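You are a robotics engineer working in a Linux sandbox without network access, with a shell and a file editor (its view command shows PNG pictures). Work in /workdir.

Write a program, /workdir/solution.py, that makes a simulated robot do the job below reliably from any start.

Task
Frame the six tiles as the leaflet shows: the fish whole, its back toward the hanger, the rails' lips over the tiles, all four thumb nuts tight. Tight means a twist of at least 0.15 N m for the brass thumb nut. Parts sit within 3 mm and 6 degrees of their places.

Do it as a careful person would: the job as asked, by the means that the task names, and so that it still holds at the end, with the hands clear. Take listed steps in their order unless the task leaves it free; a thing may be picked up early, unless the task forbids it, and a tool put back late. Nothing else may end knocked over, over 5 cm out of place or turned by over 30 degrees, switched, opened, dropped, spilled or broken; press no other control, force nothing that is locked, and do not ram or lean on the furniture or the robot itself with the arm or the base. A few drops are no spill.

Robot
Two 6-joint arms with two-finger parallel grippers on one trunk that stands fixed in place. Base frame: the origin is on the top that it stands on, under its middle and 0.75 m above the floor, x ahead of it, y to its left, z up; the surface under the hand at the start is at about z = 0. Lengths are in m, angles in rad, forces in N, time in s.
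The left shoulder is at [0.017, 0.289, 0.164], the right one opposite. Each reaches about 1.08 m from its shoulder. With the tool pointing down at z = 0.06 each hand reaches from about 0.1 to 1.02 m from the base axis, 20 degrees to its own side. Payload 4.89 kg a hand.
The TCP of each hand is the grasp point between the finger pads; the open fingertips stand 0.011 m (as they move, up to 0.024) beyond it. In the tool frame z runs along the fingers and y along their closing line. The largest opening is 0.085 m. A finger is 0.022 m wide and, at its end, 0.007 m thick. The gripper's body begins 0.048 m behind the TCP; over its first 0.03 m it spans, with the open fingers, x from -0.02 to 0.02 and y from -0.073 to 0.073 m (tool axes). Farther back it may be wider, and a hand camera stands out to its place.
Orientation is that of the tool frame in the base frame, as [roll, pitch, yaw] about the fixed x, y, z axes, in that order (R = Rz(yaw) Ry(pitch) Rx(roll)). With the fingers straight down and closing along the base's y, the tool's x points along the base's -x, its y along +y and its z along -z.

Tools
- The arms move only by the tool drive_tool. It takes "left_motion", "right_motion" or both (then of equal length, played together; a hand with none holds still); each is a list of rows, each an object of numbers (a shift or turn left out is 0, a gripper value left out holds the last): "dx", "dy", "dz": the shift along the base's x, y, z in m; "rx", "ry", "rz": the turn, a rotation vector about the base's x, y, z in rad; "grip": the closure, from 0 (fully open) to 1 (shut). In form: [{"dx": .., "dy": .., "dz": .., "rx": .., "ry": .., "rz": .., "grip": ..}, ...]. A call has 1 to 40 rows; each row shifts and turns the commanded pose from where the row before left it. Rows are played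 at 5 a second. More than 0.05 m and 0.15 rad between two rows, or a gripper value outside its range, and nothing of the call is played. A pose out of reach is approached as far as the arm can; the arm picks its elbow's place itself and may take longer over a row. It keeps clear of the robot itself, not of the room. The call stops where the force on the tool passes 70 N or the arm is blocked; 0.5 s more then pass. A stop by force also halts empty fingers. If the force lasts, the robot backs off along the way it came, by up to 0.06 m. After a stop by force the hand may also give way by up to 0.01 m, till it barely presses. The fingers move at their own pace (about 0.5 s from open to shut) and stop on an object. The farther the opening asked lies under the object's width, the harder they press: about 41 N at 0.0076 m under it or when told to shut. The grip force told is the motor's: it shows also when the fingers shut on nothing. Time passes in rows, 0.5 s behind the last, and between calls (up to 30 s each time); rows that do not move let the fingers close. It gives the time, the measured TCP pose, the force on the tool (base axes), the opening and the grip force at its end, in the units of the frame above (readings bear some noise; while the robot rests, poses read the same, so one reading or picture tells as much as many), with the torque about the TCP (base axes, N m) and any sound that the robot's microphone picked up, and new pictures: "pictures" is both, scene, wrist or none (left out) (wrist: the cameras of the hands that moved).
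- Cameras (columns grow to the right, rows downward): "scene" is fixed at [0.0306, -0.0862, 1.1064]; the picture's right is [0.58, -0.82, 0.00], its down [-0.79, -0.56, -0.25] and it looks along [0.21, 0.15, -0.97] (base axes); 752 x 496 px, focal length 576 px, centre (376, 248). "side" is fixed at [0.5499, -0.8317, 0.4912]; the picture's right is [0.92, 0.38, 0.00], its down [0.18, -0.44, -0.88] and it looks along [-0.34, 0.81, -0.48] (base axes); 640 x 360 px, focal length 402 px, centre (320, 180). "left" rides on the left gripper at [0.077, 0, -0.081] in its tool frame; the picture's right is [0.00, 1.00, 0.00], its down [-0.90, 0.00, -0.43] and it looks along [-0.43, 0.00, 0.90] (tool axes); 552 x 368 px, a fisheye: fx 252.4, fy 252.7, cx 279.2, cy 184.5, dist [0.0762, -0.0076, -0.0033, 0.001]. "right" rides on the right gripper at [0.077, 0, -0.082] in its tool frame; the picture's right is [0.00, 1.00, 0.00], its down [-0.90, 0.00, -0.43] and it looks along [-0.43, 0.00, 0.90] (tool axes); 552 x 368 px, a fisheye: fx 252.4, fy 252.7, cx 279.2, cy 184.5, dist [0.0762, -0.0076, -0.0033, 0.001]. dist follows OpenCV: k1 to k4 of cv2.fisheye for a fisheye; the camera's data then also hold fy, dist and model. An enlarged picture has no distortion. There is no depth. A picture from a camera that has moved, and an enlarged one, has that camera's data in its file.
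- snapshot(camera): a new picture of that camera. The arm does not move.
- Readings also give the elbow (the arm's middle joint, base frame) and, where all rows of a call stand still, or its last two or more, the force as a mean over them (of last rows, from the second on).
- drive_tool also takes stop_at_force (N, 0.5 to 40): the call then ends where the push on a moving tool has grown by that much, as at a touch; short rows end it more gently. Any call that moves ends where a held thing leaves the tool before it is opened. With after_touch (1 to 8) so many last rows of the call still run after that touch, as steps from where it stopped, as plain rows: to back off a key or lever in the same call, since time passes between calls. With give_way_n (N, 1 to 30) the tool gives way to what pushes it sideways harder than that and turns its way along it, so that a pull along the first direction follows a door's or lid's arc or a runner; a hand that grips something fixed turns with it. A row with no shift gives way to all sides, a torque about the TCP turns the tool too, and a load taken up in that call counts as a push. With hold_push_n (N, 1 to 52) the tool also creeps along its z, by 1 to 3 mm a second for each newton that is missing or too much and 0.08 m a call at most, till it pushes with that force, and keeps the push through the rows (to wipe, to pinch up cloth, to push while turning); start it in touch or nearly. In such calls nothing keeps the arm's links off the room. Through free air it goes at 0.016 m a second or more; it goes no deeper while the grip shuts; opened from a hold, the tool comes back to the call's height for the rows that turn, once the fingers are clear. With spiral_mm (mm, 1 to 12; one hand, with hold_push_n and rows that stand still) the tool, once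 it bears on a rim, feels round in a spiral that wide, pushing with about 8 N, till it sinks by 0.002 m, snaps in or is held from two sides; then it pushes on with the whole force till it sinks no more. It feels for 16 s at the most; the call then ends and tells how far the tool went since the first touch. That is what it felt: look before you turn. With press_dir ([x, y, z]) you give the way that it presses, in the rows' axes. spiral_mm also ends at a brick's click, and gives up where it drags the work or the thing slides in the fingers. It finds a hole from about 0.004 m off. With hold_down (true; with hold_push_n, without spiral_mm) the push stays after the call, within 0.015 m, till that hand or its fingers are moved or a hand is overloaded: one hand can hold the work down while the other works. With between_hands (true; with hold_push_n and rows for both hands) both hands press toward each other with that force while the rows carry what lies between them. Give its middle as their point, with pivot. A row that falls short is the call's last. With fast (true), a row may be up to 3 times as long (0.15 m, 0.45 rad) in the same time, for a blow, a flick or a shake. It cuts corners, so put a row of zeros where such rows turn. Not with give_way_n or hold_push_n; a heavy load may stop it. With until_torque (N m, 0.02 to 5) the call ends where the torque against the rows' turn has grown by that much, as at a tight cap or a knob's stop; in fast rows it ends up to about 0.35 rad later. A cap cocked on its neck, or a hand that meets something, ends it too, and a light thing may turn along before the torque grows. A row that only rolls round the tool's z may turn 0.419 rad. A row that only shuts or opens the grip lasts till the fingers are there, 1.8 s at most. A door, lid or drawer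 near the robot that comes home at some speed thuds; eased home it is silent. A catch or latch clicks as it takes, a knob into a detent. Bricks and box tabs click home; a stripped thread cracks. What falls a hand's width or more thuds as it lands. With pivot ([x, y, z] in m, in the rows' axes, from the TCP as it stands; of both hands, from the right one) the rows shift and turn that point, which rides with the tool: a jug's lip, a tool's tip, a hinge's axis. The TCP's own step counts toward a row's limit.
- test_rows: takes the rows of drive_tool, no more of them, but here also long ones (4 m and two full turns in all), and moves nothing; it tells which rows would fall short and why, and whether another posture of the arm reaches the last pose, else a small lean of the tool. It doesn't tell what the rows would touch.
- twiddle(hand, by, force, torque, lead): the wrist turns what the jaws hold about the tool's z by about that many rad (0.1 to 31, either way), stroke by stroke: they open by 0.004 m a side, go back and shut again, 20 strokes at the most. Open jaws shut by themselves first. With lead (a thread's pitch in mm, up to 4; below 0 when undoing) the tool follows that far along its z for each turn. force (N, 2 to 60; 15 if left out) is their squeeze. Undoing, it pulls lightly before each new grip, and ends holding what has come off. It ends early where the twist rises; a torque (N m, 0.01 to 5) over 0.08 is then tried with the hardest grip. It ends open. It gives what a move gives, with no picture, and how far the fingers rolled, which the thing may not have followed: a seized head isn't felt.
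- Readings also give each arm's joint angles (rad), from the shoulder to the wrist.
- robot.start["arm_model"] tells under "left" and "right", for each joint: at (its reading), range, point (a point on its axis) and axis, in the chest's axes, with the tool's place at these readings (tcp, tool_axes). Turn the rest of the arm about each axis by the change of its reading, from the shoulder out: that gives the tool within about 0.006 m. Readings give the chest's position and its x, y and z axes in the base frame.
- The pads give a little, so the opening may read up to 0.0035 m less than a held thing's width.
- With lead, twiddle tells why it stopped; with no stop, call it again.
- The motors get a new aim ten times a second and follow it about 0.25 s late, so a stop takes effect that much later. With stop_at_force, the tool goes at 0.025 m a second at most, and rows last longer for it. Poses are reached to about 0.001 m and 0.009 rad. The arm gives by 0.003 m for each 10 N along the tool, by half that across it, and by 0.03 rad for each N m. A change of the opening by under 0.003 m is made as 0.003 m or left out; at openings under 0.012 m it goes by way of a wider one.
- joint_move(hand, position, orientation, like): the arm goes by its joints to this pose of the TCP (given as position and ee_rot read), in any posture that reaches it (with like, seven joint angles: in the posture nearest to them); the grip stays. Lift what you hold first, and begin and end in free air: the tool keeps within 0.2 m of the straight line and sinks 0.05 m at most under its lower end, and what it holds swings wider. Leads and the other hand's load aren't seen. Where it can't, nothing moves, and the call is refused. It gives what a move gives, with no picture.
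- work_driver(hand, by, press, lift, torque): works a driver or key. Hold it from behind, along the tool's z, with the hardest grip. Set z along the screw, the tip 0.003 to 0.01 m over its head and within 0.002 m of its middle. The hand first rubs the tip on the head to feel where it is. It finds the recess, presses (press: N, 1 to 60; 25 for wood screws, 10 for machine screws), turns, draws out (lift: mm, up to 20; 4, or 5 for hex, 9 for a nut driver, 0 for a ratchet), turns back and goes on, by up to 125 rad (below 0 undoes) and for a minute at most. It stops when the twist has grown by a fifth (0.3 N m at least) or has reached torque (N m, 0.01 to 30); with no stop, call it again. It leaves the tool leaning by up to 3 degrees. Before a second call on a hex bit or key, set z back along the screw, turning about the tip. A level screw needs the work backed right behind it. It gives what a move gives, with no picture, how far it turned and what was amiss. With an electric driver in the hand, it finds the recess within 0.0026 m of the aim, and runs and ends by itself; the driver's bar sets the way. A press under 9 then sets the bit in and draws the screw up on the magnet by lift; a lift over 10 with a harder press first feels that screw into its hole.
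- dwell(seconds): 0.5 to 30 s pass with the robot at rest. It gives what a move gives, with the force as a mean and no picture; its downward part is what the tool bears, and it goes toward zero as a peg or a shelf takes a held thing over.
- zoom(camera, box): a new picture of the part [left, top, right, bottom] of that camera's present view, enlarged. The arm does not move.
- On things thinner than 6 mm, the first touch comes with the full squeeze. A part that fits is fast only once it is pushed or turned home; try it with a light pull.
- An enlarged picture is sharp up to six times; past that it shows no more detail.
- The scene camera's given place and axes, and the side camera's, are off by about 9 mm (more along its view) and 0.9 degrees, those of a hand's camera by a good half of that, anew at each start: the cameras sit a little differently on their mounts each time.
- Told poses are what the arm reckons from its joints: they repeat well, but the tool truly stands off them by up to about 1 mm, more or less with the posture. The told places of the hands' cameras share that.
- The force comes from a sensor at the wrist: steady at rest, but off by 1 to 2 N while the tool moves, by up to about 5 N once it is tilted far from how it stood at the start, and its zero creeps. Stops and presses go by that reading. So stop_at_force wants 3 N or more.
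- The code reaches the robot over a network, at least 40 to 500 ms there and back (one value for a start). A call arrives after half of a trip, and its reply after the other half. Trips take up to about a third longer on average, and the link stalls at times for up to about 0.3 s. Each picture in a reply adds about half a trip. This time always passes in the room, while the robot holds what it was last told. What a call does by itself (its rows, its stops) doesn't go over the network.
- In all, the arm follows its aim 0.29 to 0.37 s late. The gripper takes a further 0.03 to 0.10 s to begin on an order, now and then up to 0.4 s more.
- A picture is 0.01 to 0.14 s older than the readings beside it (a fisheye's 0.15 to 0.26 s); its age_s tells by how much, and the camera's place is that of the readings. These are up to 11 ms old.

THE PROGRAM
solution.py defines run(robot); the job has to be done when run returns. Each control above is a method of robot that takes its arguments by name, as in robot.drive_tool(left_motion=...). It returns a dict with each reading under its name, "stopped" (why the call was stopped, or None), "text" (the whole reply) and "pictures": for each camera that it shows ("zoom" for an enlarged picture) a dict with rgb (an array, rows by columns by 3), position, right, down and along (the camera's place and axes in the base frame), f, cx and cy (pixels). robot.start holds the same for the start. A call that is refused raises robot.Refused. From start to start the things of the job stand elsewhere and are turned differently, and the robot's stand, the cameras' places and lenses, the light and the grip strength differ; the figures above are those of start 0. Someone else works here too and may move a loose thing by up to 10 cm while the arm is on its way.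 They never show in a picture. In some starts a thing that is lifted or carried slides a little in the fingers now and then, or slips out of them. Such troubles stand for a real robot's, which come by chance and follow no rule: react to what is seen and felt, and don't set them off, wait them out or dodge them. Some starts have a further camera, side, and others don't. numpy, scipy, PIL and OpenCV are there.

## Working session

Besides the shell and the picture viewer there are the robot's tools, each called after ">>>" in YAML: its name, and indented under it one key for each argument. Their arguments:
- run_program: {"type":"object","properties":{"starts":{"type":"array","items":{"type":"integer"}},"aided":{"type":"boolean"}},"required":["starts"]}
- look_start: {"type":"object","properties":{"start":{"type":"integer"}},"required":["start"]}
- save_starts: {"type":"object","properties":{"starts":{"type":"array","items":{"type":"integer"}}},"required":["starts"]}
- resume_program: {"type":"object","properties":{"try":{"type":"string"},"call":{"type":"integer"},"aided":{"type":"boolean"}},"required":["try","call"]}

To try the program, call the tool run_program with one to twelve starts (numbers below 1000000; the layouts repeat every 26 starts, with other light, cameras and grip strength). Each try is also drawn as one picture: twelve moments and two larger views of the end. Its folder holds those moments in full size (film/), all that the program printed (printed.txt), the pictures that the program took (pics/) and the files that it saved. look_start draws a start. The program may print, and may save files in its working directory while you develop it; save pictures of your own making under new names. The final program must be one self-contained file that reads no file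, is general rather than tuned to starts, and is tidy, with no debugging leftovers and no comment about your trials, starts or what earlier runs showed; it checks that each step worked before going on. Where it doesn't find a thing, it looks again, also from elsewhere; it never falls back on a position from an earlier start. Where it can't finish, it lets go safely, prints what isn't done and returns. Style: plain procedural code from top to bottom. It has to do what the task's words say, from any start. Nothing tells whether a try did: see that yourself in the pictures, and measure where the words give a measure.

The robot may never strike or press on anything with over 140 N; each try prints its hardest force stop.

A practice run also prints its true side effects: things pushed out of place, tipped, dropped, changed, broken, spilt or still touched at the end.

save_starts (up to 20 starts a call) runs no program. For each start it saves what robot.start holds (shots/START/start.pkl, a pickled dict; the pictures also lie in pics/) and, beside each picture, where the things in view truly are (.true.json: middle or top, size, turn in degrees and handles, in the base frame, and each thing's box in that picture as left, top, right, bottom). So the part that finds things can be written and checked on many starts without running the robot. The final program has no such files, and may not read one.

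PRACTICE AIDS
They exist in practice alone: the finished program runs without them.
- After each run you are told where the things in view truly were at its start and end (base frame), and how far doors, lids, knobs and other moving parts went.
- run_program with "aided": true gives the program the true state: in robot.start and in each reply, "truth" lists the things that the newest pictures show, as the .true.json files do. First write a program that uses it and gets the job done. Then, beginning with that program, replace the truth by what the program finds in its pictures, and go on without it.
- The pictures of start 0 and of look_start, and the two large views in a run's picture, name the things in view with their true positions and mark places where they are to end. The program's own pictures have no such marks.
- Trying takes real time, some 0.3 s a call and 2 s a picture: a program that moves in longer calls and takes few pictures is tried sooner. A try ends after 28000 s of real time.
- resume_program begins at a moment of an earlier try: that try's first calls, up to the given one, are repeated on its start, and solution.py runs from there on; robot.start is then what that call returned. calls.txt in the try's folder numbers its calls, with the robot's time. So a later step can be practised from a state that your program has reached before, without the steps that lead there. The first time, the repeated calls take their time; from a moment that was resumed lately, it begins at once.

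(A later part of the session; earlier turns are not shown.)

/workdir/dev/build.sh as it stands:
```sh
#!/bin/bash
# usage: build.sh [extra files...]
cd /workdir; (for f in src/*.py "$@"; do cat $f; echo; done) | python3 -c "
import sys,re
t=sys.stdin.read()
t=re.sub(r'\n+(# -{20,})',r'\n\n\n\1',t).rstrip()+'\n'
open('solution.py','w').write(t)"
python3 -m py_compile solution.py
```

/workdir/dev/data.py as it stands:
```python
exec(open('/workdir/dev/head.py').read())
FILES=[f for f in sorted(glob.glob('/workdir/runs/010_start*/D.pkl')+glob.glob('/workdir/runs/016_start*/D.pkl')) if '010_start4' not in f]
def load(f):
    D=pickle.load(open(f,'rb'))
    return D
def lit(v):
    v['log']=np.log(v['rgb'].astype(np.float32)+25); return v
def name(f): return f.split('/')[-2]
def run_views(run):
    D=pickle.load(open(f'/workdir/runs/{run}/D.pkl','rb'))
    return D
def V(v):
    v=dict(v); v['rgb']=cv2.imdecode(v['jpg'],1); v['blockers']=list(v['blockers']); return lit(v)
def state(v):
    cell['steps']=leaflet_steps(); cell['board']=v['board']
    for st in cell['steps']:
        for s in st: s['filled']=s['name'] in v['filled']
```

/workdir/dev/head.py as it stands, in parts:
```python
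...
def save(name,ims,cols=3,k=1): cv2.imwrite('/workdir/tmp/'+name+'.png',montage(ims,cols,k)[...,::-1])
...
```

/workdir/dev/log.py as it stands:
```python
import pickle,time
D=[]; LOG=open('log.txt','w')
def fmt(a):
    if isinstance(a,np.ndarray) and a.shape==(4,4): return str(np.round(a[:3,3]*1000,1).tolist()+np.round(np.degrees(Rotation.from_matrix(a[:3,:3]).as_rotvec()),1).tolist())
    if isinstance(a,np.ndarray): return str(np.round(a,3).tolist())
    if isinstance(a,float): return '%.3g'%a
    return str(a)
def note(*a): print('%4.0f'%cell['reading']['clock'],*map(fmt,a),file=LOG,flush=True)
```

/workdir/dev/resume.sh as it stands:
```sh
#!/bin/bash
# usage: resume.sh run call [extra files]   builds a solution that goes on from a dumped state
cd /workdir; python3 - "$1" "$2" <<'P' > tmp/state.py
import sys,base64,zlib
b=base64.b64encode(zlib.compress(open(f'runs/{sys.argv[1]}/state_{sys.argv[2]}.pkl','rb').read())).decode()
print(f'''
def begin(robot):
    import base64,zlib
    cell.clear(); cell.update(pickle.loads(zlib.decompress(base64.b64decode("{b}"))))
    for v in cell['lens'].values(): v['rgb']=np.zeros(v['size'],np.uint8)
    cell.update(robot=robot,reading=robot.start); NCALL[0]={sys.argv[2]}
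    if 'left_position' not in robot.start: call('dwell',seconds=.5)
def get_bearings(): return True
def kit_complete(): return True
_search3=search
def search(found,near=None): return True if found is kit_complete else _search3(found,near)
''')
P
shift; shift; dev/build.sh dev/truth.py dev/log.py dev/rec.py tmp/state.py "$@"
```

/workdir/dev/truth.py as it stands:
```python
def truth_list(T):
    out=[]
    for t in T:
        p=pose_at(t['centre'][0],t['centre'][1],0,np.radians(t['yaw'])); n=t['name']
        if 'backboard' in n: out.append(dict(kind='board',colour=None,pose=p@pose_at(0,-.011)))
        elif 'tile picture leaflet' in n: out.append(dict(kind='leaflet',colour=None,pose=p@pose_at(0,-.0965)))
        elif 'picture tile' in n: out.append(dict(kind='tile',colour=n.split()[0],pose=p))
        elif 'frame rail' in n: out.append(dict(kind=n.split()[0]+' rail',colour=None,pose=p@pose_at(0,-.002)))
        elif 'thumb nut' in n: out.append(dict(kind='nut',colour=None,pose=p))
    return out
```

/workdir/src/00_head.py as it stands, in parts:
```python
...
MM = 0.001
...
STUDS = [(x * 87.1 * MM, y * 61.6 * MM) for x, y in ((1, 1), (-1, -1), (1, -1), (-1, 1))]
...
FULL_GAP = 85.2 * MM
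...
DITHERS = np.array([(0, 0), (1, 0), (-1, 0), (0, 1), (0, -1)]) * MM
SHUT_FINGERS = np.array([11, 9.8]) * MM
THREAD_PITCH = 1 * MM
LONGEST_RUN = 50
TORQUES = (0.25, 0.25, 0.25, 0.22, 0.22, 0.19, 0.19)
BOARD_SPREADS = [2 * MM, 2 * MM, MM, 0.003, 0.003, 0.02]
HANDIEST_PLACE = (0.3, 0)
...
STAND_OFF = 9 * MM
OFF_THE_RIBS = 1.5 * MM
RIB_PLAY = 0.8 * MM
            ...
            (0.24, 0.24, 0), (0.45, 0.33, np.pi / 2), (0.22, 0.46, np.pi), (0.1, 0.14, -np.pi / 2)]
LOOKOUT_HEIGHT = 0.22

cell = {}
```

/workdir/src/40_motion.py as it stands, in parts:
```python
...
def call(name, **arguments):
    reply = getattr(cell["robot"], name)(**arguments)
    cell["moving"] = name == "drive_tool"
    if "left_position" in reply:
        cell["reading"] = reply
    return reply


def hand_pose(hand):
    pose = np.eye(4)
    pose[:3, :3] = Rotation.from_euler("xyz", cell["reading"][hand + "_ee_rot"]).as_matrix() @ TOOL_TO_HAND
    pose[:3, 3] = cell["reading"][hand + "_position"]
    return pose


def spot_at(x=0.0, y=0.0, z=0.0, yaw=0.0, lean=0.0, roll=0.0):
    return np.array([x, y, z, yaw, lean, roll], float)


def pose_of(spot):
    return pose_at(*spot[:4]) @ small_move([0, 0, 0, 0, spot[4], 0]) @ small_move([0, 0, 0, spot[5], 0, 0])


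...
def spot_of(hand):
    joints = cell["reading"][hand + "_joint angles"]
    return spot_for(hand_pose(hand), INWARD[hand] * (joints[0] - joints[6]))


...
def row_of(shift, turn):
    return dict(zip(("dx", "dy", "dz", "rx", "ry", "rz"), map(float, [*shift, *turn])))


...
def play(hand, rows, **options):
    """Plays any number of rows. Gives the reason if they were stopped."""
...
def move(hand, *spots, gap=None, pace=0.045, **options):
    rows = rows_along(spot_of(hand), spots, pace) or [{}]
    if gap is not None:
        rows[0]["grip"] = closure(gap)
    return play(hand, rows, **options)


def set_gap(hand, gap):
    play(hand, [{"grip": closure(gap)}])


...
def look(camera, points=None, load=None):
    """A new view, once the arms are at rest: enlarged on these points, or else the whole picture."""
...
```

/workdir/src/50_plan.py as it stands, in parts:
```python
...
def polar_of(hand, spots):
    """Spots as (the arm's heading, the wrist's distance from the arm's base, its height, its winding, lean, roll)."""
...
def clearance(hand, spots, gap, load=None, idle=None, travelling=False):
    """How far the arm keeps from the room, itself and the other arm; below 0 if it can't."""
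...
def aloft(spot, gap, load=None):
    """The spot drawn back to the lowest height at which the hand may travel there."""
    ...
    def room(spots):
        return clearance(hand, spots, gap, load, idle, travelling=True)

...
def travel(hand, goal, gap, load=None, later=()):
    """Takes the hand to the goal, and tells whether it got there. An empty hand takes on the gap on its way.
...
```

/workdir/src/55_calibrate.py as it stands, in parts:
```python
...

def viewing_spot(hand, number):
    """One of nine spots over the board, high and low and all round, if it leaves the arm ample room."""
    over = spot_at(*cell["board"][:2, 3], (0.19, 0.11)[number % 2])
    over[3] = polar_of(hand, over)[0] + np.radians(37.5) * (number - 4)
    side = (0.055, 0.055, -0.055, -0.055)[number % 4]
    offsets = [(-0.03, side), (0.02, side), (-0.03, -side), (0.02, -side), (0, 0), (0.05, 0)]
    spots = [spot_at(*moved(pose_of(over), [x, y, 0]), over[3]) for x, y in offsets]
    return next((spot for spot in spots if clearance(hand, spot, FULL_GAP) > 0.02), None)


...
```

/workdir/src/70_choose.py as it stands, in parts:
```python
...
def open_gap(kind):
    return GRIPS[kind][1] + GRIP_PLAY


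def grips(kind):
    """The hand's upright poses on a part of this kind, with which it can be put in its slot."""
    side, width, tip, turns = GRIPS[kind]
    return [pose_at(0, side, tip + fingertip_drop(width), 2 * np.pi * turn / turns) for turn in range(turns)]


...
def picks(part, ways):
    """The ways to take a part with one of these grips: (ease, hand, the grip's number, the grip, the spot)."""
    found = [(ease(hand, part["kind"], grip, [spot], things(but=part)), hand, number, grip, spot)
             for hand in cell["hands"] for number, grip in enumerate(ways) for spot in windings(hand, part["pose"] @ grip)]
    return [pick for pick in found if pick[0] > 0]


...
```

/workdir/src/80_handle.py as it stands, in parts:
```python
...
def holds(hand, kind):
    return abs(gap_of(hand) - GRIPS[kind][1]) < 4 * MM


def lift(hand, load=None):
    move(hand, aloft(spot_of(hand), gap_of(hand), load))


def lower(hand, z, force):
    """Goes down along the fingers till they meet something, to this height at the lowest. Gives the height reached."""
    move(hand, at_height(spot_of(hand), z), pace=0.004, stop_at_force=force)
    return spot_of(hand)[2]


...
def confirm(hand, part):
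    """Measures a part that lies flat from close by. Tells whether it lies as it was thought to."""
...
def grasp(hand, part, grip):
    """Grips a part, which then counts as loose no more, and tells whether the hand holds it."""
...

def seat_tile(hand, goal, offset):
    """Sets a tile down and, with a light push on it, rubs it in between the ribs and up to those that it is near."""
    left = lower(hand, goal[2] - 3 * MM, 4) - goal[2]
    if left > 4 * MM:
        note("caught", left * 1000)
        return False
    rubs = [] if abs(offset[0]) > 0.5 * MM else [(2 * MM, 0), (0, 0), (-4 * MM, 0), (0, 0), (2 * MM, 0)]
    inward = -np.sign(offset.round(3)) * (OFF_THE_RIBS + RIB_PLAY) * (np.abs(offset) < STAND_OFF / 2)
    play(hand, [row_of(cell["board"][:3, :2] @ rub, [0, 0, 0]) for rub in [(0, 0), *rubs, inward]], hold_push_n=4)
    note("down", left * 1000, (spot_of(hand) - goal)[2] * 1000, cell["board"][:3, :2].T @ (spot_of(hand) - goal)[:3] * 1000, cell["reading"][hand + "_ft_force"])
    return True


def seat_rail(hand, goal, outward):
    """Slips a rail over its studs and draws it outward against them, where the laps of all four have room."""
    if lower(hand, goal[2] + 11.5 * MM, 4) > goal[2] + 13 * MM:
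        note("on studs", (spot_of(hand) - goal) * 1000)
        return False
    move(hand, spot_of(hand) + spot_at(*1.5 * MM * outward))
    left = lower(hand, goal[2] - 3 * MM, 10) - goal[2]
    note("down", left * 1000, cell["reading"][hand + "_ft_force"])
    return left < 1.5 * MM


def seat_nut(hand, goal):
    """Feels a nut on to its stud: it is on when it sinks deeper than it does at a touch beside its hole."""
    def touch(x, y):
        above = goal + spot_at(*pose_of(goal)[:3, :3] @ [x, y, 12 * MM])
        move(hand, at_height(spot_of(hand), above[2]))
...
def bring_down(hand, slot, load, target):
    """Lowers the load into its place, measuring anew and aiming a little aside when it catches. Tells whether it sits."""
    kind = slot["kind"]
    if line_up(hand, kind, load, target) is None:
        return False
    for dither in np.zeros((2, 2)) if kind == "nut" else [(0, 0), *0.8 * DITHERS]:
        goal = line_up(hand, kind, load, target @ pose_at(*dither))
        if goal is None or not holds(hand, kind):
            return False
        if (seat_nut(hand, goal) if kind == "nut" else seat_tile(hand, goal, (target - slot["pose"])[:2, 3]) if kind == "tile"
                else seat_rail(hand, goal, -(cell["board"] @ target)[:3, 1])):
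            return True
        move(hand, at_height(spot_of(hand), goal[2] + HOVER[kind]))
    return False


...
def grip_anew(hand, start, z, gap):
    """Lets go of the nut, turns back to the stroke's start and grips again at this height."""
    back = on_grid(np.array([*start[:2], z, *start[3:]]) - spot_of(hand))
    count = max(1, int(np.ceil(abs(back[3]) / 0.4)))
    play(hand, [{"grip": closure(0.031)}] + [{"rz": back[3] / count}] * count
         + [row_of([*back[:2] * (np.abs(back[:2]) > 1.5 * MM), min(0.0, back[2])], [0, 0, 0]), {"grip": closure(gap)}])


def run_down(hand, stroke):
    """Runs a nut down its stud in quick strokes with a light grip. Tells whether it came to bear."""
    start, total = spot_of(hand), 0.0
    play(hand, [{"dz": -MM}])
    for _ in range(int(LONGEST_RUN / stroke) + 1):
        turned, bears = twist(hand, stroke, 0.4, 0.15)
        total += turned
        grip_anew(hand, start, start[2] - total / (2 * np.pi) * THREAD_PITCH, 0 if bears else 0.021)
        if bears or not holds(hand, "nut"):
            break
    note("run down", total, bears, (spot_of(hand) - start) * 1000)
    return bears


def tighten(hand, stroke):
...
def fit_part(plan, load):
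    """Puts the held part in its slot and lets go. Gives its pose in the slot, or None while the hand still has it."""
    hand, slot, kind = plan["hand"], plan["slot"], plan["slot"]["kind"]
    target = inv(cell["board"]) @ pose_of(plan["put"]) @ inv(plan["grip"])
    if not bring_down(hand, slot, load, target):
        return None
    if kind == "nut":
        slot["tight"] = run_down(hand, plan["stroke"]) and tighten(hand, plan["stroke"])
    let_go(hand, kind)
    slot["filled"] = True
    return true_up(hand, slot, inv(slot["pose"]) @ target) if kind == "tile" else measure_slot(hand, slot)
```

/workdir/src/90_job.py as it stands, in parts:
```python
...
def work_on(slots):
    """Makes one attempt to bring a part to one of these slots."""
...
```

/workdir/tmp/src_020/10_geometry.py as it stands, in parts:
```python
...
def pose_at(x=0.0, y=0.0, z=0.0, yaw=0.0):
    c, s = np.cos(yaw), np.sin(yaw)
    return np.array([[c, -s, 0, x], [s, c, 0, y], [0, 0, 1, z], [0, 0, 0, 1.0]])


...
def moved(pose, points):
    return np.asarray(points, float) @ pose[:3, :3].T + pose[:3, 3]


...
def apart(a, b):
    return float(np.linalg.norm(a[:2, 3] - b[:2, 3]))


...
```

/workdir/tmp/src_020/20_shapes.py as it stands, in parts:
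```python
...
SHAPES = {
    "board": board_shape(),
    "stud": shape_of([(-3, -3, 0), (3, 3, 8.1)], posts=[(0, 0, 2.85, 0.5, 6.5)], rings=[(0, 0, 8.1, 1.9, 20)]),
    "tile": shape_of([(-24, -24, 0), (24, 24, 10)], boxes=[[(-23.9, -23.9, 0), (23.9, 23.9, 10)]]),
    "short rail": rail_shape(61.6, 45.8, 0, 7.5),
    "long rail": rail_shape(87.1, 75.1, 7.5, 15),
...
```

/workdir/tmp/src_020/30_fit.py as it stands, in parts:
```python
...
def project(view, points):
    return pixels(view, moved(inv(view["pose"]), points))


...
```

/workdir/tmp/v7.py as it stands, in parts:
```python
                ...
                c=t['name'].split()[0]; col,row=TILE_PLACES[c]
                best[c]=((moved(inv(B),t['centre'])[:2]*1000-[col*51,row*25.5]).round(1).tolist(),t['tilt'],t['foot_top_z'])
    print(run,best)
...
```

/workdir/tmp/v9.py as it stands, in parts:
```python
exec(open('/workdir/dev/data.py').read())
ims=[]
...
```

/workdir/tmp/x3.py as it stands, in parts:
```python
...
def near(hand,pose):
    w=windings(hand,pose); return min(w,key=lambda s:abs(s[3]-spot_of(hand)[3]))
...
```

View /workdir/tmp/a.png

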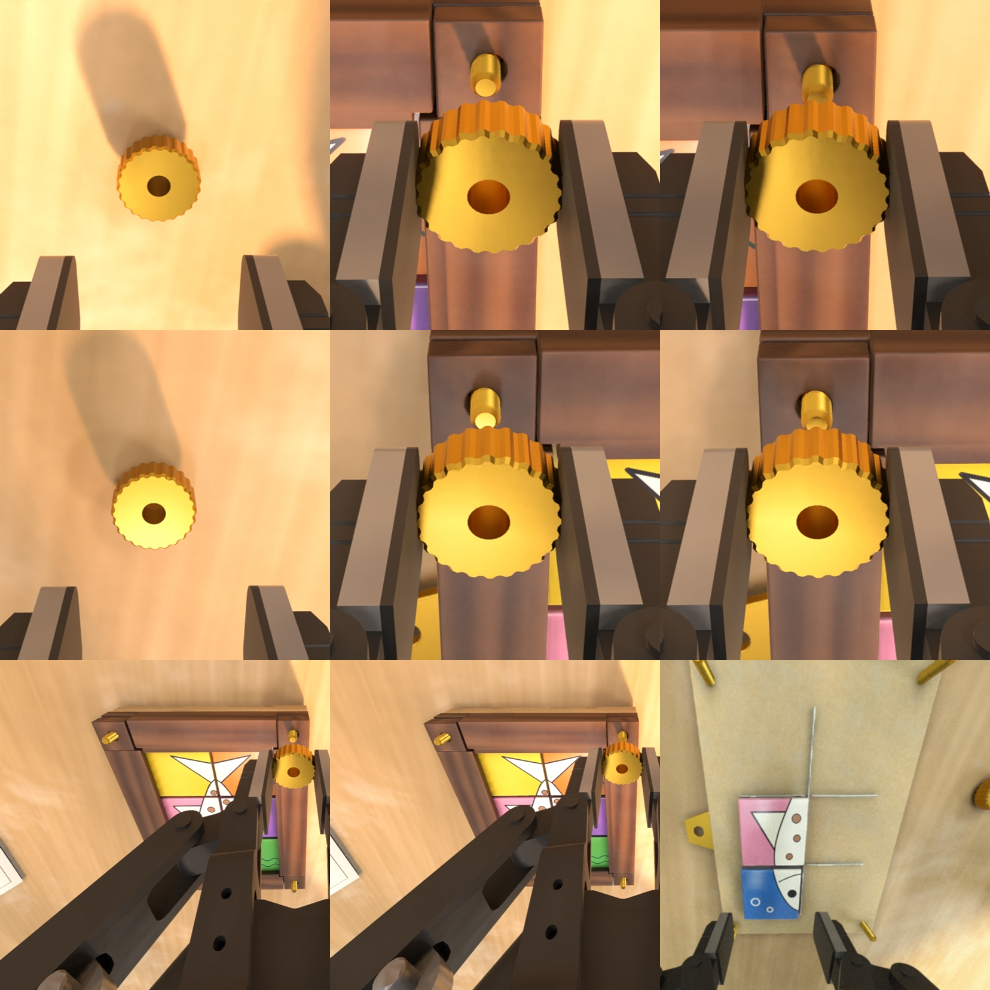

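```bash
cd /workdir; rm -rf tmp/src_022; cp -r src tmp/src_022; python3 - <<'E'
import re
def sub(f,a,b):
    t=open(f).read(); assert t.count(a)==1,(f,a,t.count(a)); open(f,'w').write(t.replace(a,b))
def func(f,name,new):
    t=open(f).read(); m=re.search(r'^def '+name+r'\(.*?(?=^\S|\Z)',t[t.index('def '+name+'('):],re.S|re.M)
    i=t.index('def '+name+'('); j=i+4
    m=re.search(r'\n\n\n|\Z',t[j:]); open(f,'w').write(t[:i]+new.strip('\n')+t[j+m.start():]+('\n' if m.group()=='' else ''))
open('dev/edit.py','w').write('''import re
def sub(f,a,b):
    f='/workdir/src/'+f+'.py'; t=open(f).read(); assert t.count(a)==1,(f,a,t.count(a)); open(f,'w').write(t.replace(a,b))
def func(f,name,new):
    f='/workdir/src/'+f+'.py'; t=open(f).read(); i=t.index('def '+name+'('); j=i+4
    m=re.search(r'\\n\\n\\n|\\n*\\Z',t[j:])
    out=t[:i]+new.strip('\\n')+t[j+m.start():] if new else t[:i]+t[j+m.end():]
    open(f,'w').write(out)
''')
E
python3 - <<'E'
exec(open('/workdir/dev/edit.py').read())
func('55_calibrate','viewing_spot','''
def viewing_spot(hand, place, number):
    """One of nine spots over a place, high and low and all round, if it leaves the arm ample room."""
    over = spot_at(*place[:2, 3], (0.19, 0.11)[number % 2])
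    over[3] = polar_of(hand, over)[0] + np.radians(37.5) * (number - 4)
    side = (0.055, 0.055, -0.055, -0.055)[number % 4]
    offsets = [(-0.03, side), (0.02, side), (-0.03, -side), (0.02, -side), (0, 0), (0.05, 0)]
    spots = [spot_at(*moved(pose_of(over), [x, y, 0]), over[3]) for x, y in offsets]
    return next((spot for spot in spots if clearance(hand, spot, FULL_GAP, travelling=True) > 0.02), None)
''')
sub('55_calibrate','viewing_spot(hand, number)','viewing_spot(hand, cell["board"], number)')
sub('60_survey','def search(found','''def close_views(place):
    """Views of a place from all round it, by the hand that is nearer to it if that one can."""
    region = moved(pose_at(*place[:2, 3]), list(product((-STRAY_REACH, STRAY_REACH), (-STRAY_REACH, STRAY_REACH), [0])))
    for hand in sorted(cell["hands"], key=lambda hand: apart(hand_pose(hand), place)):
        for number in (4, 6, 2, 0, 8):
            spot = viewing_spot(hand, place, number)
            if spot is not None and travel(hand, spot, FULL_GAP):
                yield look(hand, region)


def search(found''')
sub('00_head','LOOKOUT_HEIGHT = 0.22\n','LOOKOUT_HEIGHT = 0.22\nSTRAY_REACH = 0.15\n')
func('80_handle','seat_tile','''
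def rub(hand, trace, push):
    """Pushes the load down and moves it through these points, which are in the board's axes and start where it is."""
    steps = np.diff([(0, 0), (0, 0), *trace], axis=0)
    play(hand, [row_of(cell["board"][:3, :2] @ step, [0, 0, 0]) for step in steps], hold_push_n=push)


def seat_tile(hand, goal, offset):
    """Sets a tile down and, with a light push on it, rubs it in between the ribs and up to those that it is near."""
    left = lower(hand, goal[2] - 3 * MM, 4) - goal[2]
    if left > 4 * MM:
        note("caught", left * 1000)
        return False
    to_and_fro = [] if abs(offset[0]) > 0.5 * MM else [(x * MM, 0) for x in (2, 2, -2, -2, 0)]
    rub(hand, [*to_and_fro, -np.sign(offset.round(3)) * (OFF_THE_RIBS + RIB_PLAY) * (np.abs(offset) < STAND_OFF / 2)], 4)
    note("down", left * 1000, (spot_of(hand) - goal)[2] * 1000, cell["board"][:3, :2].T @ (spot_of(hand) - goal)[:3] * 1000, cell["reading"][hand + "_ft_force"])
    return True
''')
func('80_handle','seat_rail','''
def seat_rail(hand, goal, outward):
    """Slips a rail over its studs, rubbing it round where it catches on them or on a lap, and draws it outward."""
    for height, force in ((11.5 * MM, 4), (0, 8)):
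        z = lower(hand, goal[2] + height - 2 * MM, force)
        note("rail at", (spot_of(hand) - goal) * 1000, cell["reading"][hand + "_ft_force"], cell["reading"][hand + "_moment"])
        if z > goal[2] + height + 1.5 * MM:
            rub(hand, RUBBING, force + 2)
            note("rubbed", (spot_of(hand) - goal) * 1000, cell["reading"][hand + "_ft_force"], cell["reading"][hand + "_moment"])
        if spot_of(hand)[2] > goal[2] + height + 1.5 * MM:
            return False
        if height:
            move(hand, spot_of(hand) + spot_at(*1.5 * MM * outward))
    return True
''')
sub('00_head','SHUT_FINGERS =','RUBBING = [(r * np.cos(turn), r * np.sin(turn)) for r in (1.3 * MM, 2 * MM) for turn in np.arange(12) * np.pi / 6] + [(0, 0)]\nSHUT_FINGERS =')
sub('00_head','TORQUES = (0.25, 0.25, 0.25, 0.22, 0.22, 0.19, 0.19)\n','TIGHT = 0.17\nAMPLY_TIGHT = 0.23\nTIGHTENING_STEP = np.radians(4)\n')
func('80_handle','twist','')
func('80_handle','run_down','''
def run_down(hand, stroke):
    """Runs a nut down its stud in quick strokes with a light grip. Tells whether it came to bear."""
    start, total, count = spot_of(hand), 0.0, int(np.ceil(stroke / 0.4))
    play(hand, [{"dz": -MM}])
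    for _ in range(int(LONGEST_RUN / stroke) + 1):
        bears = "torque grew" in (play(hand, [{"rz": -stroke / count}] * count, until_torque=0.15) or "")
        total += start[3] - spot_of(hand)[3]
        grip_anew(hand, start, start[2] - total / (2 * np.pi) * THREAD_PITCH, 0 if bears else 0.021)
        if bears or not holds(hand, "nut"):
            break
    note("run down", total, bears, (spot_of(hand) - start) * 1000)
    return bears
''')
func('80_handle','tighten','''
def tighten(hand, stroke, unloaded):
    """Turns a nut on in small steps with the hardest grip, reading the torque after each. Tells whether it is tight."""
    start, torques = spot_of(hand), []
    for _ in range(3):
        for _ in range(int(min(stroke, 0.8) / TIGHTENING_STEP)):
            play(hand, [{"rz": -TIGHTENING_STEP}])
            torques.append(cell["reading"][hand + "_moment"][2] - unloaded)
            if torques[-1] > AMPLY_TIGHT or sum(torque > TIGHT for torque in torques[-4:]) == 4:
                note("tight", np.array(torques), unloaded)
                return True
        grip_anew(hand, start, start[2], 0)
    note("not tight", np.array(torques), unloaded)
    return False
''')
sub('80_handle','''    if not bring_down(hand, slot, load, target):''','''    unloaded = cell["reading"][hand + "_moment"][2]
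    if not bring_down(hand, slot, load, target):''')
sub('80_handle','tighten(hand, plan["stroke"])','tighten(hand, plan["stroke"], unloaded)')
sub('80_handle','if kind == "nut" else [(0, 0), *0.8 * DITHERS]:','if kind == "nut" else 0.8 * DITHERS:')
E
cat > dev/drops.py <<'E'
def drop_some(kinds,seed):
    g=np.random.default_rng(seed)
    for kind in kinds:
        parts=[p for p in cell['parts'] if p['kind']==kind]
        opts=[(pk,p) for p in parts for pk in picks(p,grips(kind)[::1 if kind!='nut' else 3]) if pk[0]>.6]
        g.shuffle(opts)
        for (e,hand,n,grip,pick),part in opts[:5]:
            load=(SHAPES[kind],inv(grip)); gap=open_gap(kind)
            for _ in range(30):
                u=g.random()
                xy=np.array(STUDS[g.integers(4)])+g.normal(0,.003 if kind=='nut' else .012,2) if u<.55 else g.uniform(-1,1,2)*[.1,.075]
                spot=spot_at(*moved(cell['board'],[*xy,.085]),pick[3]+g.uniform(-1,1))
                if clearance(hand,spot,gap,load,travelling=True)>.01: break
            else: continue
            if travel(hand,aloft(pick,gap,load),gap,later=[pick,spot]): break
        else: continue
        if not confirm(hand,part) or not grasp(hand,part,grip): continue
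        lift(hand,load); travel(hand,spot,gap,load)
        set_gap(hand,gap+.01); call('dwell',seconds=2)
        place=hand_pose(hand)@pose_at(*g.normal(0,.02,2))
        vs=list(islice(close_views(place),3))
        for d in D[-len(vs):]: d.update(drop=(kind,part['colour']),place=place,parts=[dict(p) for p in cell['parts']],leaflet=cell['leaflet'])
        note('DROP',kind,part['colour'],place,len(vs))
E
cat > tmp/x.py <<'E'
def assemble():
    for _ in range(3):
        slots=[s for s in cell['steps'][7] if not s['filled']]
        if slots: work_on(slots)
    work_on(cell['steps'][8][:1]); work_on(cell['steps'][8][1:2])
    drop_some(['nut','nut'],1)
E
dev/resume.sh 022_start5 332 dev/drops.py tmp/x.py; grep -n STATE runs/022_start5/log.txt | head -20; sed -n 330,334p runs/022_start5/calls.txt
```

```text
3: 134 STATE 79
14: 171 STATE 103
28: 217 STATE 141
39: 256 STATE 164
50: 288 STATE 189
66: 341 STATE 229
81: 398 STATE 265
93: 428 STATE 292
111: 482 STATE 332
137: 566 STATE 407
150: 600 STATE 436
171: 650 STATE 476
188: 792 STATE 543
206: 942 STATE 613
210: 979 STATE 629
229:1125 STATE 705
233:1146 STATE 718
330 482.2 s dwell
331 482.4 s zoom
332 482.8 s snapshot
333 486.7 s drive_tool
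334 487.9 s dwell
```

>>> resume_program:
  try: "022_start5"
  call: 332
  aided: true

```text
start 5: the program ran to its end; ended at 863 s after 199 calls; force stops 0; side effects: none; picture: runs/023_start5/film.png
truly, at the start (base frame, m): picture backboard middle [0.294, -0.039, 0.019], turned -83.0 degrees; blue picture tile middle [0.445, 0.045, 0.005], turned 172.0 degrees; pink picture tile middle [0.179, 0.125, 0.005], turned -108.0 degrees; yellow picture tile middle [0.094, 0.174, 0.005], turned 36.0 degrees; green picture tile middle [0.381, 0.298, 0.005], turned -49.0 degrees; purple picture tile middle [0.221, 0.256, 0.005], turned -100.0 degrees; orange picture tile middle [0.222, 0.342, 0.005], turned 53.0 degrees; short frame rail middle [0.336, -0.209, 0.008], turned -1.0 degrees; long frame rail middle [0.463, 0.317, 0.008], turned -90.0 degrees; short frame rail middle [0.172, -0.233, 0.008], turned -171.0 degrees; long frame rail middle [0.408, -0.397, 0.008], turned 163.0 degrees; brass thumb nut middle [0.146, -0.086, 0.007], turned 96.0 degrees; brass thumb nut middle [0.191, -0.376, 0.007], turned -119.0 degrees; brass thumb nut middle [0.079, -0.023, 0.007], turned 130.0 degrees; brass thumb nut middle [0.425, -0.305, 0.007], turned 32.0 degrees; tile picture leaflet middle [0.622, -0.094, 0.133], turned -89.0 degrees
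truly, at the end (base frame, m): picture backboard middle [0.292, -0.04, 0.019], turned -82.0 degrees; blue picture tile middle [0.3, 0.012, 0.019], turned -82.0 degrees; pink picture tile middle [0.306, -0.039, 0.019], turned -82.0 degrees; yellow picture tile middle [0.313, -0.088, 0.019], turned -82.0 degrees; green picture tile middle [0.25, 0.006, 0.019], turned -83.0 degrees; purple picture tile middle [0.256, -0.045, 0.019], turned -83.0 degrees; orange picture tile middle [0.261, -0.095, 0.019], turned -83.0 degrees; short frame rail middle [0.292, -0.126, 0.022], turned 7.0 degrees; long frame rail middle [0.222, -0.05, 0.022], turned -83.0 degrees; short frame rail middle [0.27, 0.043, 0.022], turned -173.0 degrees; long frame rail middle [0.341, -0.034, 0.022], turned 97.0 degrees; brass thumb nut middle [0.354, -0.12, 0.036], turned 87.0 degrees; brass thumb nut middle [0.191, -0.376, 0.007], turned -119.0 degrees; brass thumb nut middle [0.079, -0.023, 0.007], turned 130.0 degrees; brass thumb nut middle [0.209, 0.037, 0.036], turned 24.0 degrees; steel spindle middle [0.233, 0.639, 0.041], turned 90.0 degrees
Not done: thumb nut 3, thumb nut 4
```

```bash
cd /workdir; grep -v " board \| load \|doubtful" runs/023_start5/log.txt | cut -c1-200
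```

```text
 483 STATE 332
 483 plan long rail at the belly left [0.463, 0.315, 0.033, 1.575, -0.0, 0.0] [0.224, -0.049, 0.047, 1.706, -0.0, 0.0] 1 0
 488 confirm long rail None 0.667 [-1.0, 0.6, 0.5, -0.0, -0.0, -0.2]
 492 close on left [0.045, -0.573, -0.094, -1.851, -7.0, 3.593] 0.026 30.5
 506 rail at [0.387, -0.827, 14.82, -1.531, 2.0, 0.593] [-0.2, -0.3, 1.0] [0.08, 0.01, 0.02]
 512 rubbed [-0.713, -0.527, 1.72, 0.469, 5.0, 0.593] [-0.1, 0.4, 0.3] [-0.01, -0.1, 0.05]
 514 rail at [-0.713, -0.427, -0.28, 0.469, 3.0, -3.593] [-1.3, 0.9, 5.6] [0.11, -0.11, 0.05]
 518 slot long rail at the belly [1.3, 0.3, -0.0, -0.1, 0.6, -0.1] 0.847
 518 STATE 358
 518 plan long rail at the back right [0.405, -0.396, 0.033, -0.293, -0.0, 0.0] [0.341, -0.034, 0.047, -1.44, -0.0, 0.0] 1 0
 531 confirm long rail None 0.531 [-0.9, 0.1, 0.2, 0.0, -0.1, 0.4]
 538 close on right [-0.207, -0.159, 0.306, 3.096, 0.0, -6.593] 0.026 30.9
 552 rail at [-0.445, 0.193, 15.716, -0.985, -2.0, 1.593] [0.0, 0.0, 1.0] [-0.08, -0.03, 0.05]
 558 rubbed [0.255, -0.007, 0.216, 0.015, -2.0, 0.593] [-0.4, -2.0, 5.6] [-0.12, 0.09, 0.05]
 560 rail at [0.955, 0.793, 0.116, 0.015, -2.0, 0.593] [-2.4, -2.1, 10.7] [-0.11, 0.11, 0.03]
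 565 slot long rail at the back [0.8, -0.2, -0.2, -0.3, -0.4, -0.1] 0.863
 565 STATE 387
 565 plan thumb nut 1 right [0.146, -0.086, 0.029, -0.349, -0.0, 0.0] [0.355, -0.119, 0.058, 0.32, -0.0, 0.0] 1 2.44
 570 confirm nut None 0.96 [-0.7, -0.6, -0.0, 0.0, 0.0, 0.0]
 575 close on right [-0.171, -0.367, -0.204, -1.527, -0.0, -3.593] 0.024 30.4
 580 stud fit [-0.3, 0.3, 0.0, 0.0, -0.0, -0.0] 0.936
 583 stud fit [-1.6, 0.4, 0.0, 0.0, 0.0, 0.0] 0.837
 589 touch 0 4 8.15
 594 touch 0 0 7.65
 599 touch 1.4 0 5.95
 704 run down 38.4 True [-0.2, -0.7, -6.1, 35.0, 3.0, 7.185]
 715 tight [0.06, 0.09, 0.14, 0.14, 0.18, 0.17, 0.14, 0.15, 0.23, 0.29] 0.01
 718 slot thumb nut 1 [-0.5, -0.8, 0.1, 0.3, -0.4, 0.0] 0.6
 718 STATE 466
 718 plan thumb nut 2 right [0.422, -0.303, 0.029, 0.0, -0.0, 0.0] [0.207, 0.036, 0.058, 0.661, -0.0, 0.0] 1 2.44
 723 confirm nut None 0.966 [1.3, -1.3, 0.0, 0.0, 0.0, -0.0]
 728 close on right [0.242, 0.194, -0.904, 3.593, 3.0, -6.593] 0.024 30.6
 733 stud fit [0.1, -0.0, -0.0, -0.0, -0.0, -0.0] 0.967
 739 stud fit [-0.9, -0.2, 0.0, 0.0, 0.0, -0.0] 0.934
 744 touch 0 4 8.45
 748 touch 0 0 6.25
 852 run down 38.7 True [0.0, -0.4, -6.4, 23.0, 1.0, 1.185]
 853 tight [0.28] 0.02
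 856 slot thumb nut 2 [0.3, -0.8, 0.7, 0.2, 0.6, 0.0] 0.586
```

```bash
cd /workdir; sed -i 's/if pk\[0\]>.6\]/if pk[0]>.2]/; s/g.shuffle(opts)/g.shuffle(opts); opts.sort(key=lambda o:-round(o[0][0],1))/; s/opts\[:5\]/opts[:12]/; s/\[::1 if kind!=.nut. else 3\]//' dev/drops.py
cat > tmp/x.py <<'E'
def assemble():
    for _ in range(3):
        slots=[s for s in cell['steps'][7] if not s['filled']]
        if slots: work_on(slots)
    drop_some(['nut']*4,1)
E
dev/resume.sh 022_start5 332 dev/drops.py tmp/x.py
```

```text
(no output)
```

>>> resume_program:
  try: "022_start5"
  call: 332
  aided: true

```text
start 5: the program ran to its end; ended at 648 s after 104 calls; force stops 0; side effects: none; picture: runs/024_start5/film.png
truly, at the start (base frame, m): picture backboard middle [0.294, -0.039, 0.019], turned -83.0 degrees; blue picture tile middle [0.445, 0.045, 0.005], turned 172.0 degrees; pink picture tile middle [0.179, 0.125, 0.005], turned -108.0 degrees; yellow picture tile middle [0.094, 0.174, 0.005], turned 36.0 degrees; green picture tile middle [0.381, 0.298, 0.005], turned -49.0 degrees; purple picture tile middle [0.221, 0.256, 0.005], turned -100.0 degrees; orange picture tile middle [0.222, 0.342, 0.005], turned 53.0 degrees; short frame rail middle [0.336, -0.209, 0.008], turned -1.0 degrees; long frame rail middle [0.463, 0.317, 0.008], turned -90.0 degrees; short frame rail middle [0.172, -0.233, 0.008], turned -171.0 degrees; long frame rail middle [0.408, -0.397, 0.008], turned 163.0 degrees; brass thumb nut middle [0.146, -0.086, 0.007], turned 96.0 degrees; brass thumb nut middle [0.191, -0.376, 0.007], turned -119.0 degrees; brass thumb nut middle [0.079, -0.023, 0.007], turned 130.0 degrees; brass thumb nut middle [0.425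, -0.305, 0.007], turned 32.0 degrees; tile picture leaflet middle [0.622, -0.094, 0.133], turned -89.0 degrees
truly, at the end (base frame, m): picture backboard middle [0.292, -0.04, 0.019], turned -82.0 degrees; blue picture tile middle [0.299, 0.012, 0.019], turned -82.0 degrees; pink picture tile middle [0.306, -0.038, 0.019], turned -82.0 degrees; yellow picture tile middle [0.313, -0.088, 0.019], turned -82.0 degrees; green picture tile middle [0.249, 0.006, 0.019], turned -82.0 degrees; purple picture tile middle [0.256, -0.045, 0.019], turned -82.0 degrees; orange picture tile middle [0.263, -0.095, 0.019], turned -82.0 degrees; short frame rail middle [0.293, -0.126, 0.022], turned 8.0 degrees; long frame rail middle [0.222, -0.05, 0.022], turned -82.0 degrees; short frame rail middle [0.269, 0.044, 0.022], turned -172.0 degrees; long frame rail middle [0.34, -0.033, 0.022], turned 98.0 degrees; brass thumb nut middle [0.337, -0.121, 0.041], turned 98.0 degrees; brass thumb nut middle [0.191, -0.376, 0.007], turned -119.0 degrees; brass thumb nut middle [0.079, -0.023, 0.007], turned 130.0 degrees; brass thumb nut middle [0.249, -0.063, 0.031], turned 80.0 degrees; steel spindle middle [0.233, 0.639, 0.041], turned 90.0 degrees
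Not done: thumb nut 1, thumb nut 2, thumb nut 3, thumb nut 4
```

```bash
cd /workdir; grep -v " board \| load \|doubtful" runs/024_start5/log.txt | cut -c1-200
cat > tmp/x.py <<'E'
def assemble():
    drop_some(['tile','nut','short rail','tile','nut','long rail','tile','nut','short rail','tile','nut','long rail'],int(cell['board'][0,3]*1e4))
E
dev/build.sh dev/truth.py dev/log.py dev/rec.py dev/drops.py tmp/x.py
```

```text
 483 STATE 332
 483 plan long rail at the belly left [0.463, 0.315, 0.033, 1.575, -0.0, 0.0] [0.224, -0.049, 0.047, 1.706, -0.0, 0.0] 1 0
 488 confirm long rail None 0.685 [-0.8, 0.4, 0.5, 0.0, 0.0, -0.2]
 493 close on left [-0.362, 0.281, -0.094, -2.552, -3.0, 0.593] 0.026 31.1
 504 rail at [0.175, 0.264, 8.757, 0.362, 2.0, -0.593] [-0.8, 0.9, 0.5] [-0.05, -0.1, 0.03]
 507 rail at [-0.725, 0.764, 3.357, 0.362, 5.0, -0.407] [-0.1, -0.5, 1.0] [0.13, -0.13, -0.01]
 513 rubbed [-0.725, 0.564, 3.257, 1.362, 4.0, -1.593] [1.0, 4.1, 9.0] [0.17, -0.02, 0.05]
 522 rail at [-0.164, -0.703, 18.053, -3.077, -7.0, 0.593] [-0.1, 0.3, 0.2] [-0.03, -0.01, 0.01]
 528 rubbed [-0.264, -0.603, 2.653, -0.077, -5.0, -0.593] [0.0, 1.1, 0.1] [-0.06, -0.13, 0.09]
 530 rail at [-0.764, -0.403, 0.353, -0.077, -5.0, -0.407] [0.4, 0.6, 1.4] [-0.02, -0.01, 0.08]
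 533 slot long rail at the belly [0.9, 0.3, -0.4, 0.1, 0.3, -0.0] 0.667
 533 STATE 368
 533 plan long rail at the back right [0.405, -0.396, 0.033, -0.293, -0.0, 0.0] [0.34, -0.034, 0.047, -1.437, -0.0, 0.0] 1 0
 546 confirm long rail None 0.563 [-0.8, -0.0, 0.1, -0.0, -0.0, 0.4]
 552 close on right [0.632, -0.371, -0.894, -1.49, 1.0, 3.593] 0.026 30.4
 564 rail at [0.06, -0.351, 14.222, -6.086, 3.0, -6.593] [-0.1, 0.1, -0.4] [-0.09, -0.09, -0.03]
 570 rubbed [-0.44, -0.651, 0.622, -0.086, 9.0, -6.593] [0.1, -2.7, 6.1] [0.15, 0.12, 0.12]
 572 rail at [0.16, 0.049, 0.222, -2.086, 10.0, -10.593] [-3.6, 0.5, 9.2] [0.12, 0.22, 0.07]
 576 slot long rail at the back [0.2, 0.2, 0.1, -0.0, -0.4, -0.1] 0.799
 582 confirm nut None 0.962 [1.6, -1.4, 0.0, 0.0, 0.0, -0.0]
 590 close on right [-0.044, -0.148, -0.604, 2.593, -5.0, 3.593] 0.024 31.4
 611 DROP nut None [244.5, -65.4, 85.1, 0.1, 0.2, 39.3] 3
 617 confirm nut None 0.761 [-0.6, 0.2, -0.0, -0.0, 0.0, 0.0]
 622 close on right [0.594, 0.077, -0.404, 1.329, -5.0, 5.593] 0.0232 31.1
 644 DROP nut None [333.2, -113.4, 84.9, -0.4, -0.3, 90.3] 3
```

>>> run_program:
  starts: [9,11]
  aided: true

```text
start 9: the program ran to its end; ended at 614 s after 313 calls; force stops 0; side effects: none; picture: runs/025_start9/film.png
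truly, at the start (base frame, m): picture backboard middle [0.348, -0.038, 0.019], turned -84.0 degrees; blue picture tile middle [0.57, 0.226, 0.005], turned -94.0 degrees; pink picture tile middle [0.193, 0.326, 0.005], turned 135.0 degrees; yellow picture tile middle [0.249, 0.12, 0.005], turned 98.0 degrees; green picture tile middle [0.403, 0.212, 0.005], turned -67.0 degrees; purple picture tile middle [0.21, 0.205, 0.005], turned -95.0 degrees; orange picture tile middle [0.361, 0.128, 0.005], turned 16.0 degrees; short frame rail middle [0.144, -0.241, 0.008], turned 21.0 degrees; long frame rail middle [0.137, 0.052, 0.008], turned -115.0 degrees; short frame rail middle [0.234, -0.39, 0.008], turned -171.0 degrees; long frame rail middle [0.359, -0.183, 0.008], turned -2.0 degrees; brass thumb nut middle [0.466, -0.303, 0.007], turned -35.0 degrees; brass thumb nut middle [0.268, -0.45, 0.007], turned 133.0 degrees; brass thumb nut middle [0.388, -0.396, 0.007], turned 137.0 degrees; brass thumb nut middle [0.312, -0.314, 0.007], turned -39.0 degrees; tile picture leaflet middle [0.631, -0.029, 0.133], turned -91.0 degrees
truly, at the end (base frame, m): picture backboard middle [0.348, -0.038, 0.019], turned -84.0 degrees; blue picture tile middle [0.57, 0.226, 0.005], turned -94.0 degrees; pink picture tile middle [0.193, 0.326, 0.005], turned 135.0 degrees; yellow picture tile middle [0.249, 0.12, 0.005], turned 98.0 degrees; green picture tile middle [0.306, 0.056, 0.025], turned -21.0 degrees; purple picture tile middle [0.289, -0.049, 0.021], turned -95.0 degrees; orange picture tile middle [0.386, 0.023, 0.019], turned 23.0 degrees; short frame rail middle [0.245, 0.056, 0.018], turned 32.0 degrees; long frame rail middle [0.264, -0.14, 0.036], turned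 -133.0 degrees; short frame rail middle [0.234, -0.39, 0.008], turned -171.0 degrees; long frame rail middle [0.275, -0.115, 0.025], turned -13.0 degrees; brass thumb nut middle [0.333, -0.016, 0.024], turned -37.0 degrees; brass thumb nut middle [0.268, -0.45, 0.007], turned 133.0 degrees; brass thumb nut middle [0.237, 0.072, 0.007], turned -103.0 degrees; brass thumb nut middle [0.374, -0.285, 0.007], turned -42.0 degrees; steel spindle middle [0.233, 0.639, 0.041], turned 90.0 degrees
Not done: pink tile, blue tile, yellow tile, purple tile, green tile, orange tile, short rail at the tail, short rail at the head, long rail at the back, long rail at the belly, thumb nut 1, thumb nut 2, thumb nut 3, thumb nut 4

start 11: the program ran to its end; ended at 552 s after 268 calls; force stops 0; side effects: none; picture: runs/025_start11/film.png
truly, at the start (base frame, m): picture backboard middle [0.335, 0.01, 0.019], turned -91.0 degrees; blue picture tile middle [0.205, 0.384, 0.005], turned -152.0 degrees; pink picture tile middle [0.542, 0.31, 0.005], turned 0.0 degrees; yellow picture tile middle [0.102, 0.091, 0.005], turned 32.0 degrees; green picture tile middle [0.359, 0.315, 0.005], turned 66.0 degrees; purple picture tile middle [0.183, 0.06, 0.005], turned 97.0 degrees; orange picture tile middle [0.135, 0.232, 0.005], turned -40.0 degrees; short frame rail middle [0.346, -0.207, 0.008], turned -76.0 degrees; long frame rail middle [0.294, 0.203, 0.008], turned -8.0 degrees; short frame rail middle [0.158, -0.13, 0.008], turned 74.0 degrees; long frame rail middle [0.357, -0.336, 0.008], turned -2.0 degrees; brass thumb nut middle [0.268, -0.477, 0.007], turned -127.0 degrees; brass thumb nut middle [0.425, -0.155, 0.007], turned -124.0 degrees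; brass thumb nut middle [0.553, -0.285, 0.007], turned 99.0 degrees; brass thumb nut middle [0.069, -0.31, 0.007], turned -82.0 degrees; tile picture leaflet middle [0.629, 0.033, 0.133], turned -90.0 degrees
truly, at the end (base frame, m): picture backboard middle [0.335, 0.01, 0.019], turned -91.0 degrees; blue picture tile middle [0.205, 0.384, 0.005], turned -152.0 degrees; pink picture tile middle [0.56, 0.365, 0.005], turned 4.0 degrees; yellow picture tile middle [0.274, -0.06, 0.032], turned -4.0 degrees; green picture tile middle [0.392, 0.112, 0.023], turned -1.0 degrees; purple picture tile middle [0.379, 0.01, 0.021], turned 97.0 degrees; orange picture tile middle [0.135, 0.232, 0.005], turned -40.0 degrees; short frame rail middle [0.278, 0.125, 0.023], turned -74.0 degrees; long frame rail middle [0.368, -0.067, 0.031], turned 34.0 degrees; short frame rail middle [0.396, 0.017, 0.034], turned 94.0 degrees; long frame rail middle [0.266, -0.112, 0.023], turned 42.0 degrees; brass thumb nut middle [0.268, -0.477, 0.007], turned -127.0 degrees; brass thumb nut middle [0.384, 0.057, 0.021], turned 177.0 degrees; brass thumb nut middle [0.19, -0.074, 0.007], turned 121.0 degrees; brass thumb nut middle [0.069, -0.31, 0.007], turned -82.0 degrees; steel spindle middle [0.233, 0.639, 0.041], turned 90.0 degrees
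Not done: pink tile, blue tile, yellow tile, purple tile, green tile, orange tile, short rail at the tail, short rail at the head, long rail at the back, long rail at the belly, thumb nut 1, thumb nut 2, thumb nut 3, thumb nut 4
```

```bash
cd /workdir; cat >> dev/data.py <<'E'
def drop_sets(runs=None):
    out=[]
    for f in sorted(glob.glob('/workdir/runs/*/D.pkl')):
        run=name(f)
        if run<'024' or (runs and not any(run.startswith(r) for r in runs)): continue
        last=None
        for v in pickle.load(open(f,'rb')):
            if 'drop' in v:
                if last is None or not np.array_equal(last,v['place']): out.append((run,[]))
                out[-1][1].append(v); last=v['place']
    return out
def true_of(v):
    kind,col=v['drop']; key={'tile':f'{col} picture tile','nut':'brass thumb nut'}.get(kind) or kind.replace(' ',' frame ')
    T=[t for t in v['truth'] if t['name']==key]
    return min(T,key=lambda t:np.linalg.norm(t['centre'][:2]-v['place'][:2,3])) if T else None
E
cat > tmp/n1.py <<'E'
exec(open('/workdir/dev/data.py').read())
S=drop_sets(); ims=[]
for i,(run,vs) in enumerate(S):
    t=true_of(vs[-1]); print(i,run,vs[0]['drop'],len(vs),t and (t['centre'],t['yaw'],t['tilt'],t['foot_top_z']),(t['centre'][:2]-vs[0]['place'][:2,3]).round(3))
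    v=V(vs[0]); im=v['rgb'].copy(); u=project(v,np.array(t['centre'])); cv2.circle(im,tuple(u.astype(int).tolist()),4,(0,255,0),-1); cv2.putText(im,str(i),(5,40),0,1.3,(0,0,0),3)
    ims.append(cv2.resize(im,(276,276),interpolation=cv2.INTER_AREA))
save('a',ims,5)
E
OMP_NUM_THREADS=1 python3 tmp/n1.py
```

```text
0 024_start5 ('nut', None) 3 ([0.249, -0.063, 0.031], 80.0, 0, [0.024, 0.038]) [0.005 0.002]
1 024_start5 ('nut', None) 3 ([0.337, -0.121, 0.041], 98.0, 90, [0.027, 0.055]) [ 0.004 -0.008]
2 025_start11 ('tile', 'green') 3 ([0.392, 0.112, 0.023], 0.0, 62, [0.0, 0.047]) [-0.031  0.014]
3 025_start11 ('nut', None) 3 ([0.19, -0.074, 0.007], 121.0, 180, [0.0, 0.014]) [-0.03  -0.003]
4 025_start11 ('short rail', None) 3 ([0.278, 0.125, 0.023], -74.0, 73, [-0.004, 0.049]) [ 0.021 -0.003]
5 025_start11 ('tile', 'purple') 3 ([0.378, 0.01, 0.021], 99.0, 3, [0.014, 0.027]) [-0.017 -0.003]
6 025_start11 ('nut', None) 3 ([0.384, 0.057, 0.021], 177.0, 180, [0.014, 0.028]) [-0.024 -0.008]
7 025_start11 ('long rail', None) 3 ([0.264, -0.111, 0.024], 43.0, 96, [0.0, 0.047]) [ 0.02 -0.05]
8 025_start11 ('short rail', None) 3 ([0.377, 0.086, 0.05], 94.0, 14, [0.025, 0.074]) [ 0.004 -0.014]
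9 025_start11 ('tile', 'yellow') 3 ([0.275, -0.061, 0.033], 0.0, 41, [0.014, 0.052]) [-0.01   0.037]
10 025_start11 ('long rail', None) 3 ([0.368, -0.067, 0.031], 34.0, 22, [-0.002, 0.064]) [ 0.002 -0.027]
11 025_start9 ('tile', 'purple') 3 ([0.289, -0.049, 0.021], -95.0, 4, [0.014, 0.027]) [-0.021 -0.002]
12 025_start9 ('nut', None) 3 ([0.238, 0.072, 0.007], -103.0, 180, [0.0, 0.014]) [-0.029  0.021]
13 025_start9 ('short rail', None) 3 ([0.246, 0.054, 0.018], 32.0, 31, [-0.002, 0.038]) [-0.001  0.012]
14 025_start9 ('tile', 'green') 3 ([0.305, 0.057, 0.025], -21.0, 16, [0.014, 0.037]) [-0.009  0.003]
15 025_start9 ('nut', None) 3 ([0.333, -0.016, 0.024], -37.0, 0, [0.017, 0.031]) [-0.033 -0.006]
16 025_start9 ('long rail', None) 3 ([0.276, -0.115, 0.025], -12.0, 69, [0.01, 0.04]) [0.023 0.01 ]
17 025_start9 ('tile', 'orange') 3 ([0.386, 0.023, 0.019], 23.0, 0, [0.014, 0.024]) [-0.076 -0.007]
18 025_start9 ('long rail', None) 3 ([0.275, -0.115, 0.025], -13.0, 67, [0.01, 0.041]) [-0.005  0.002]
```

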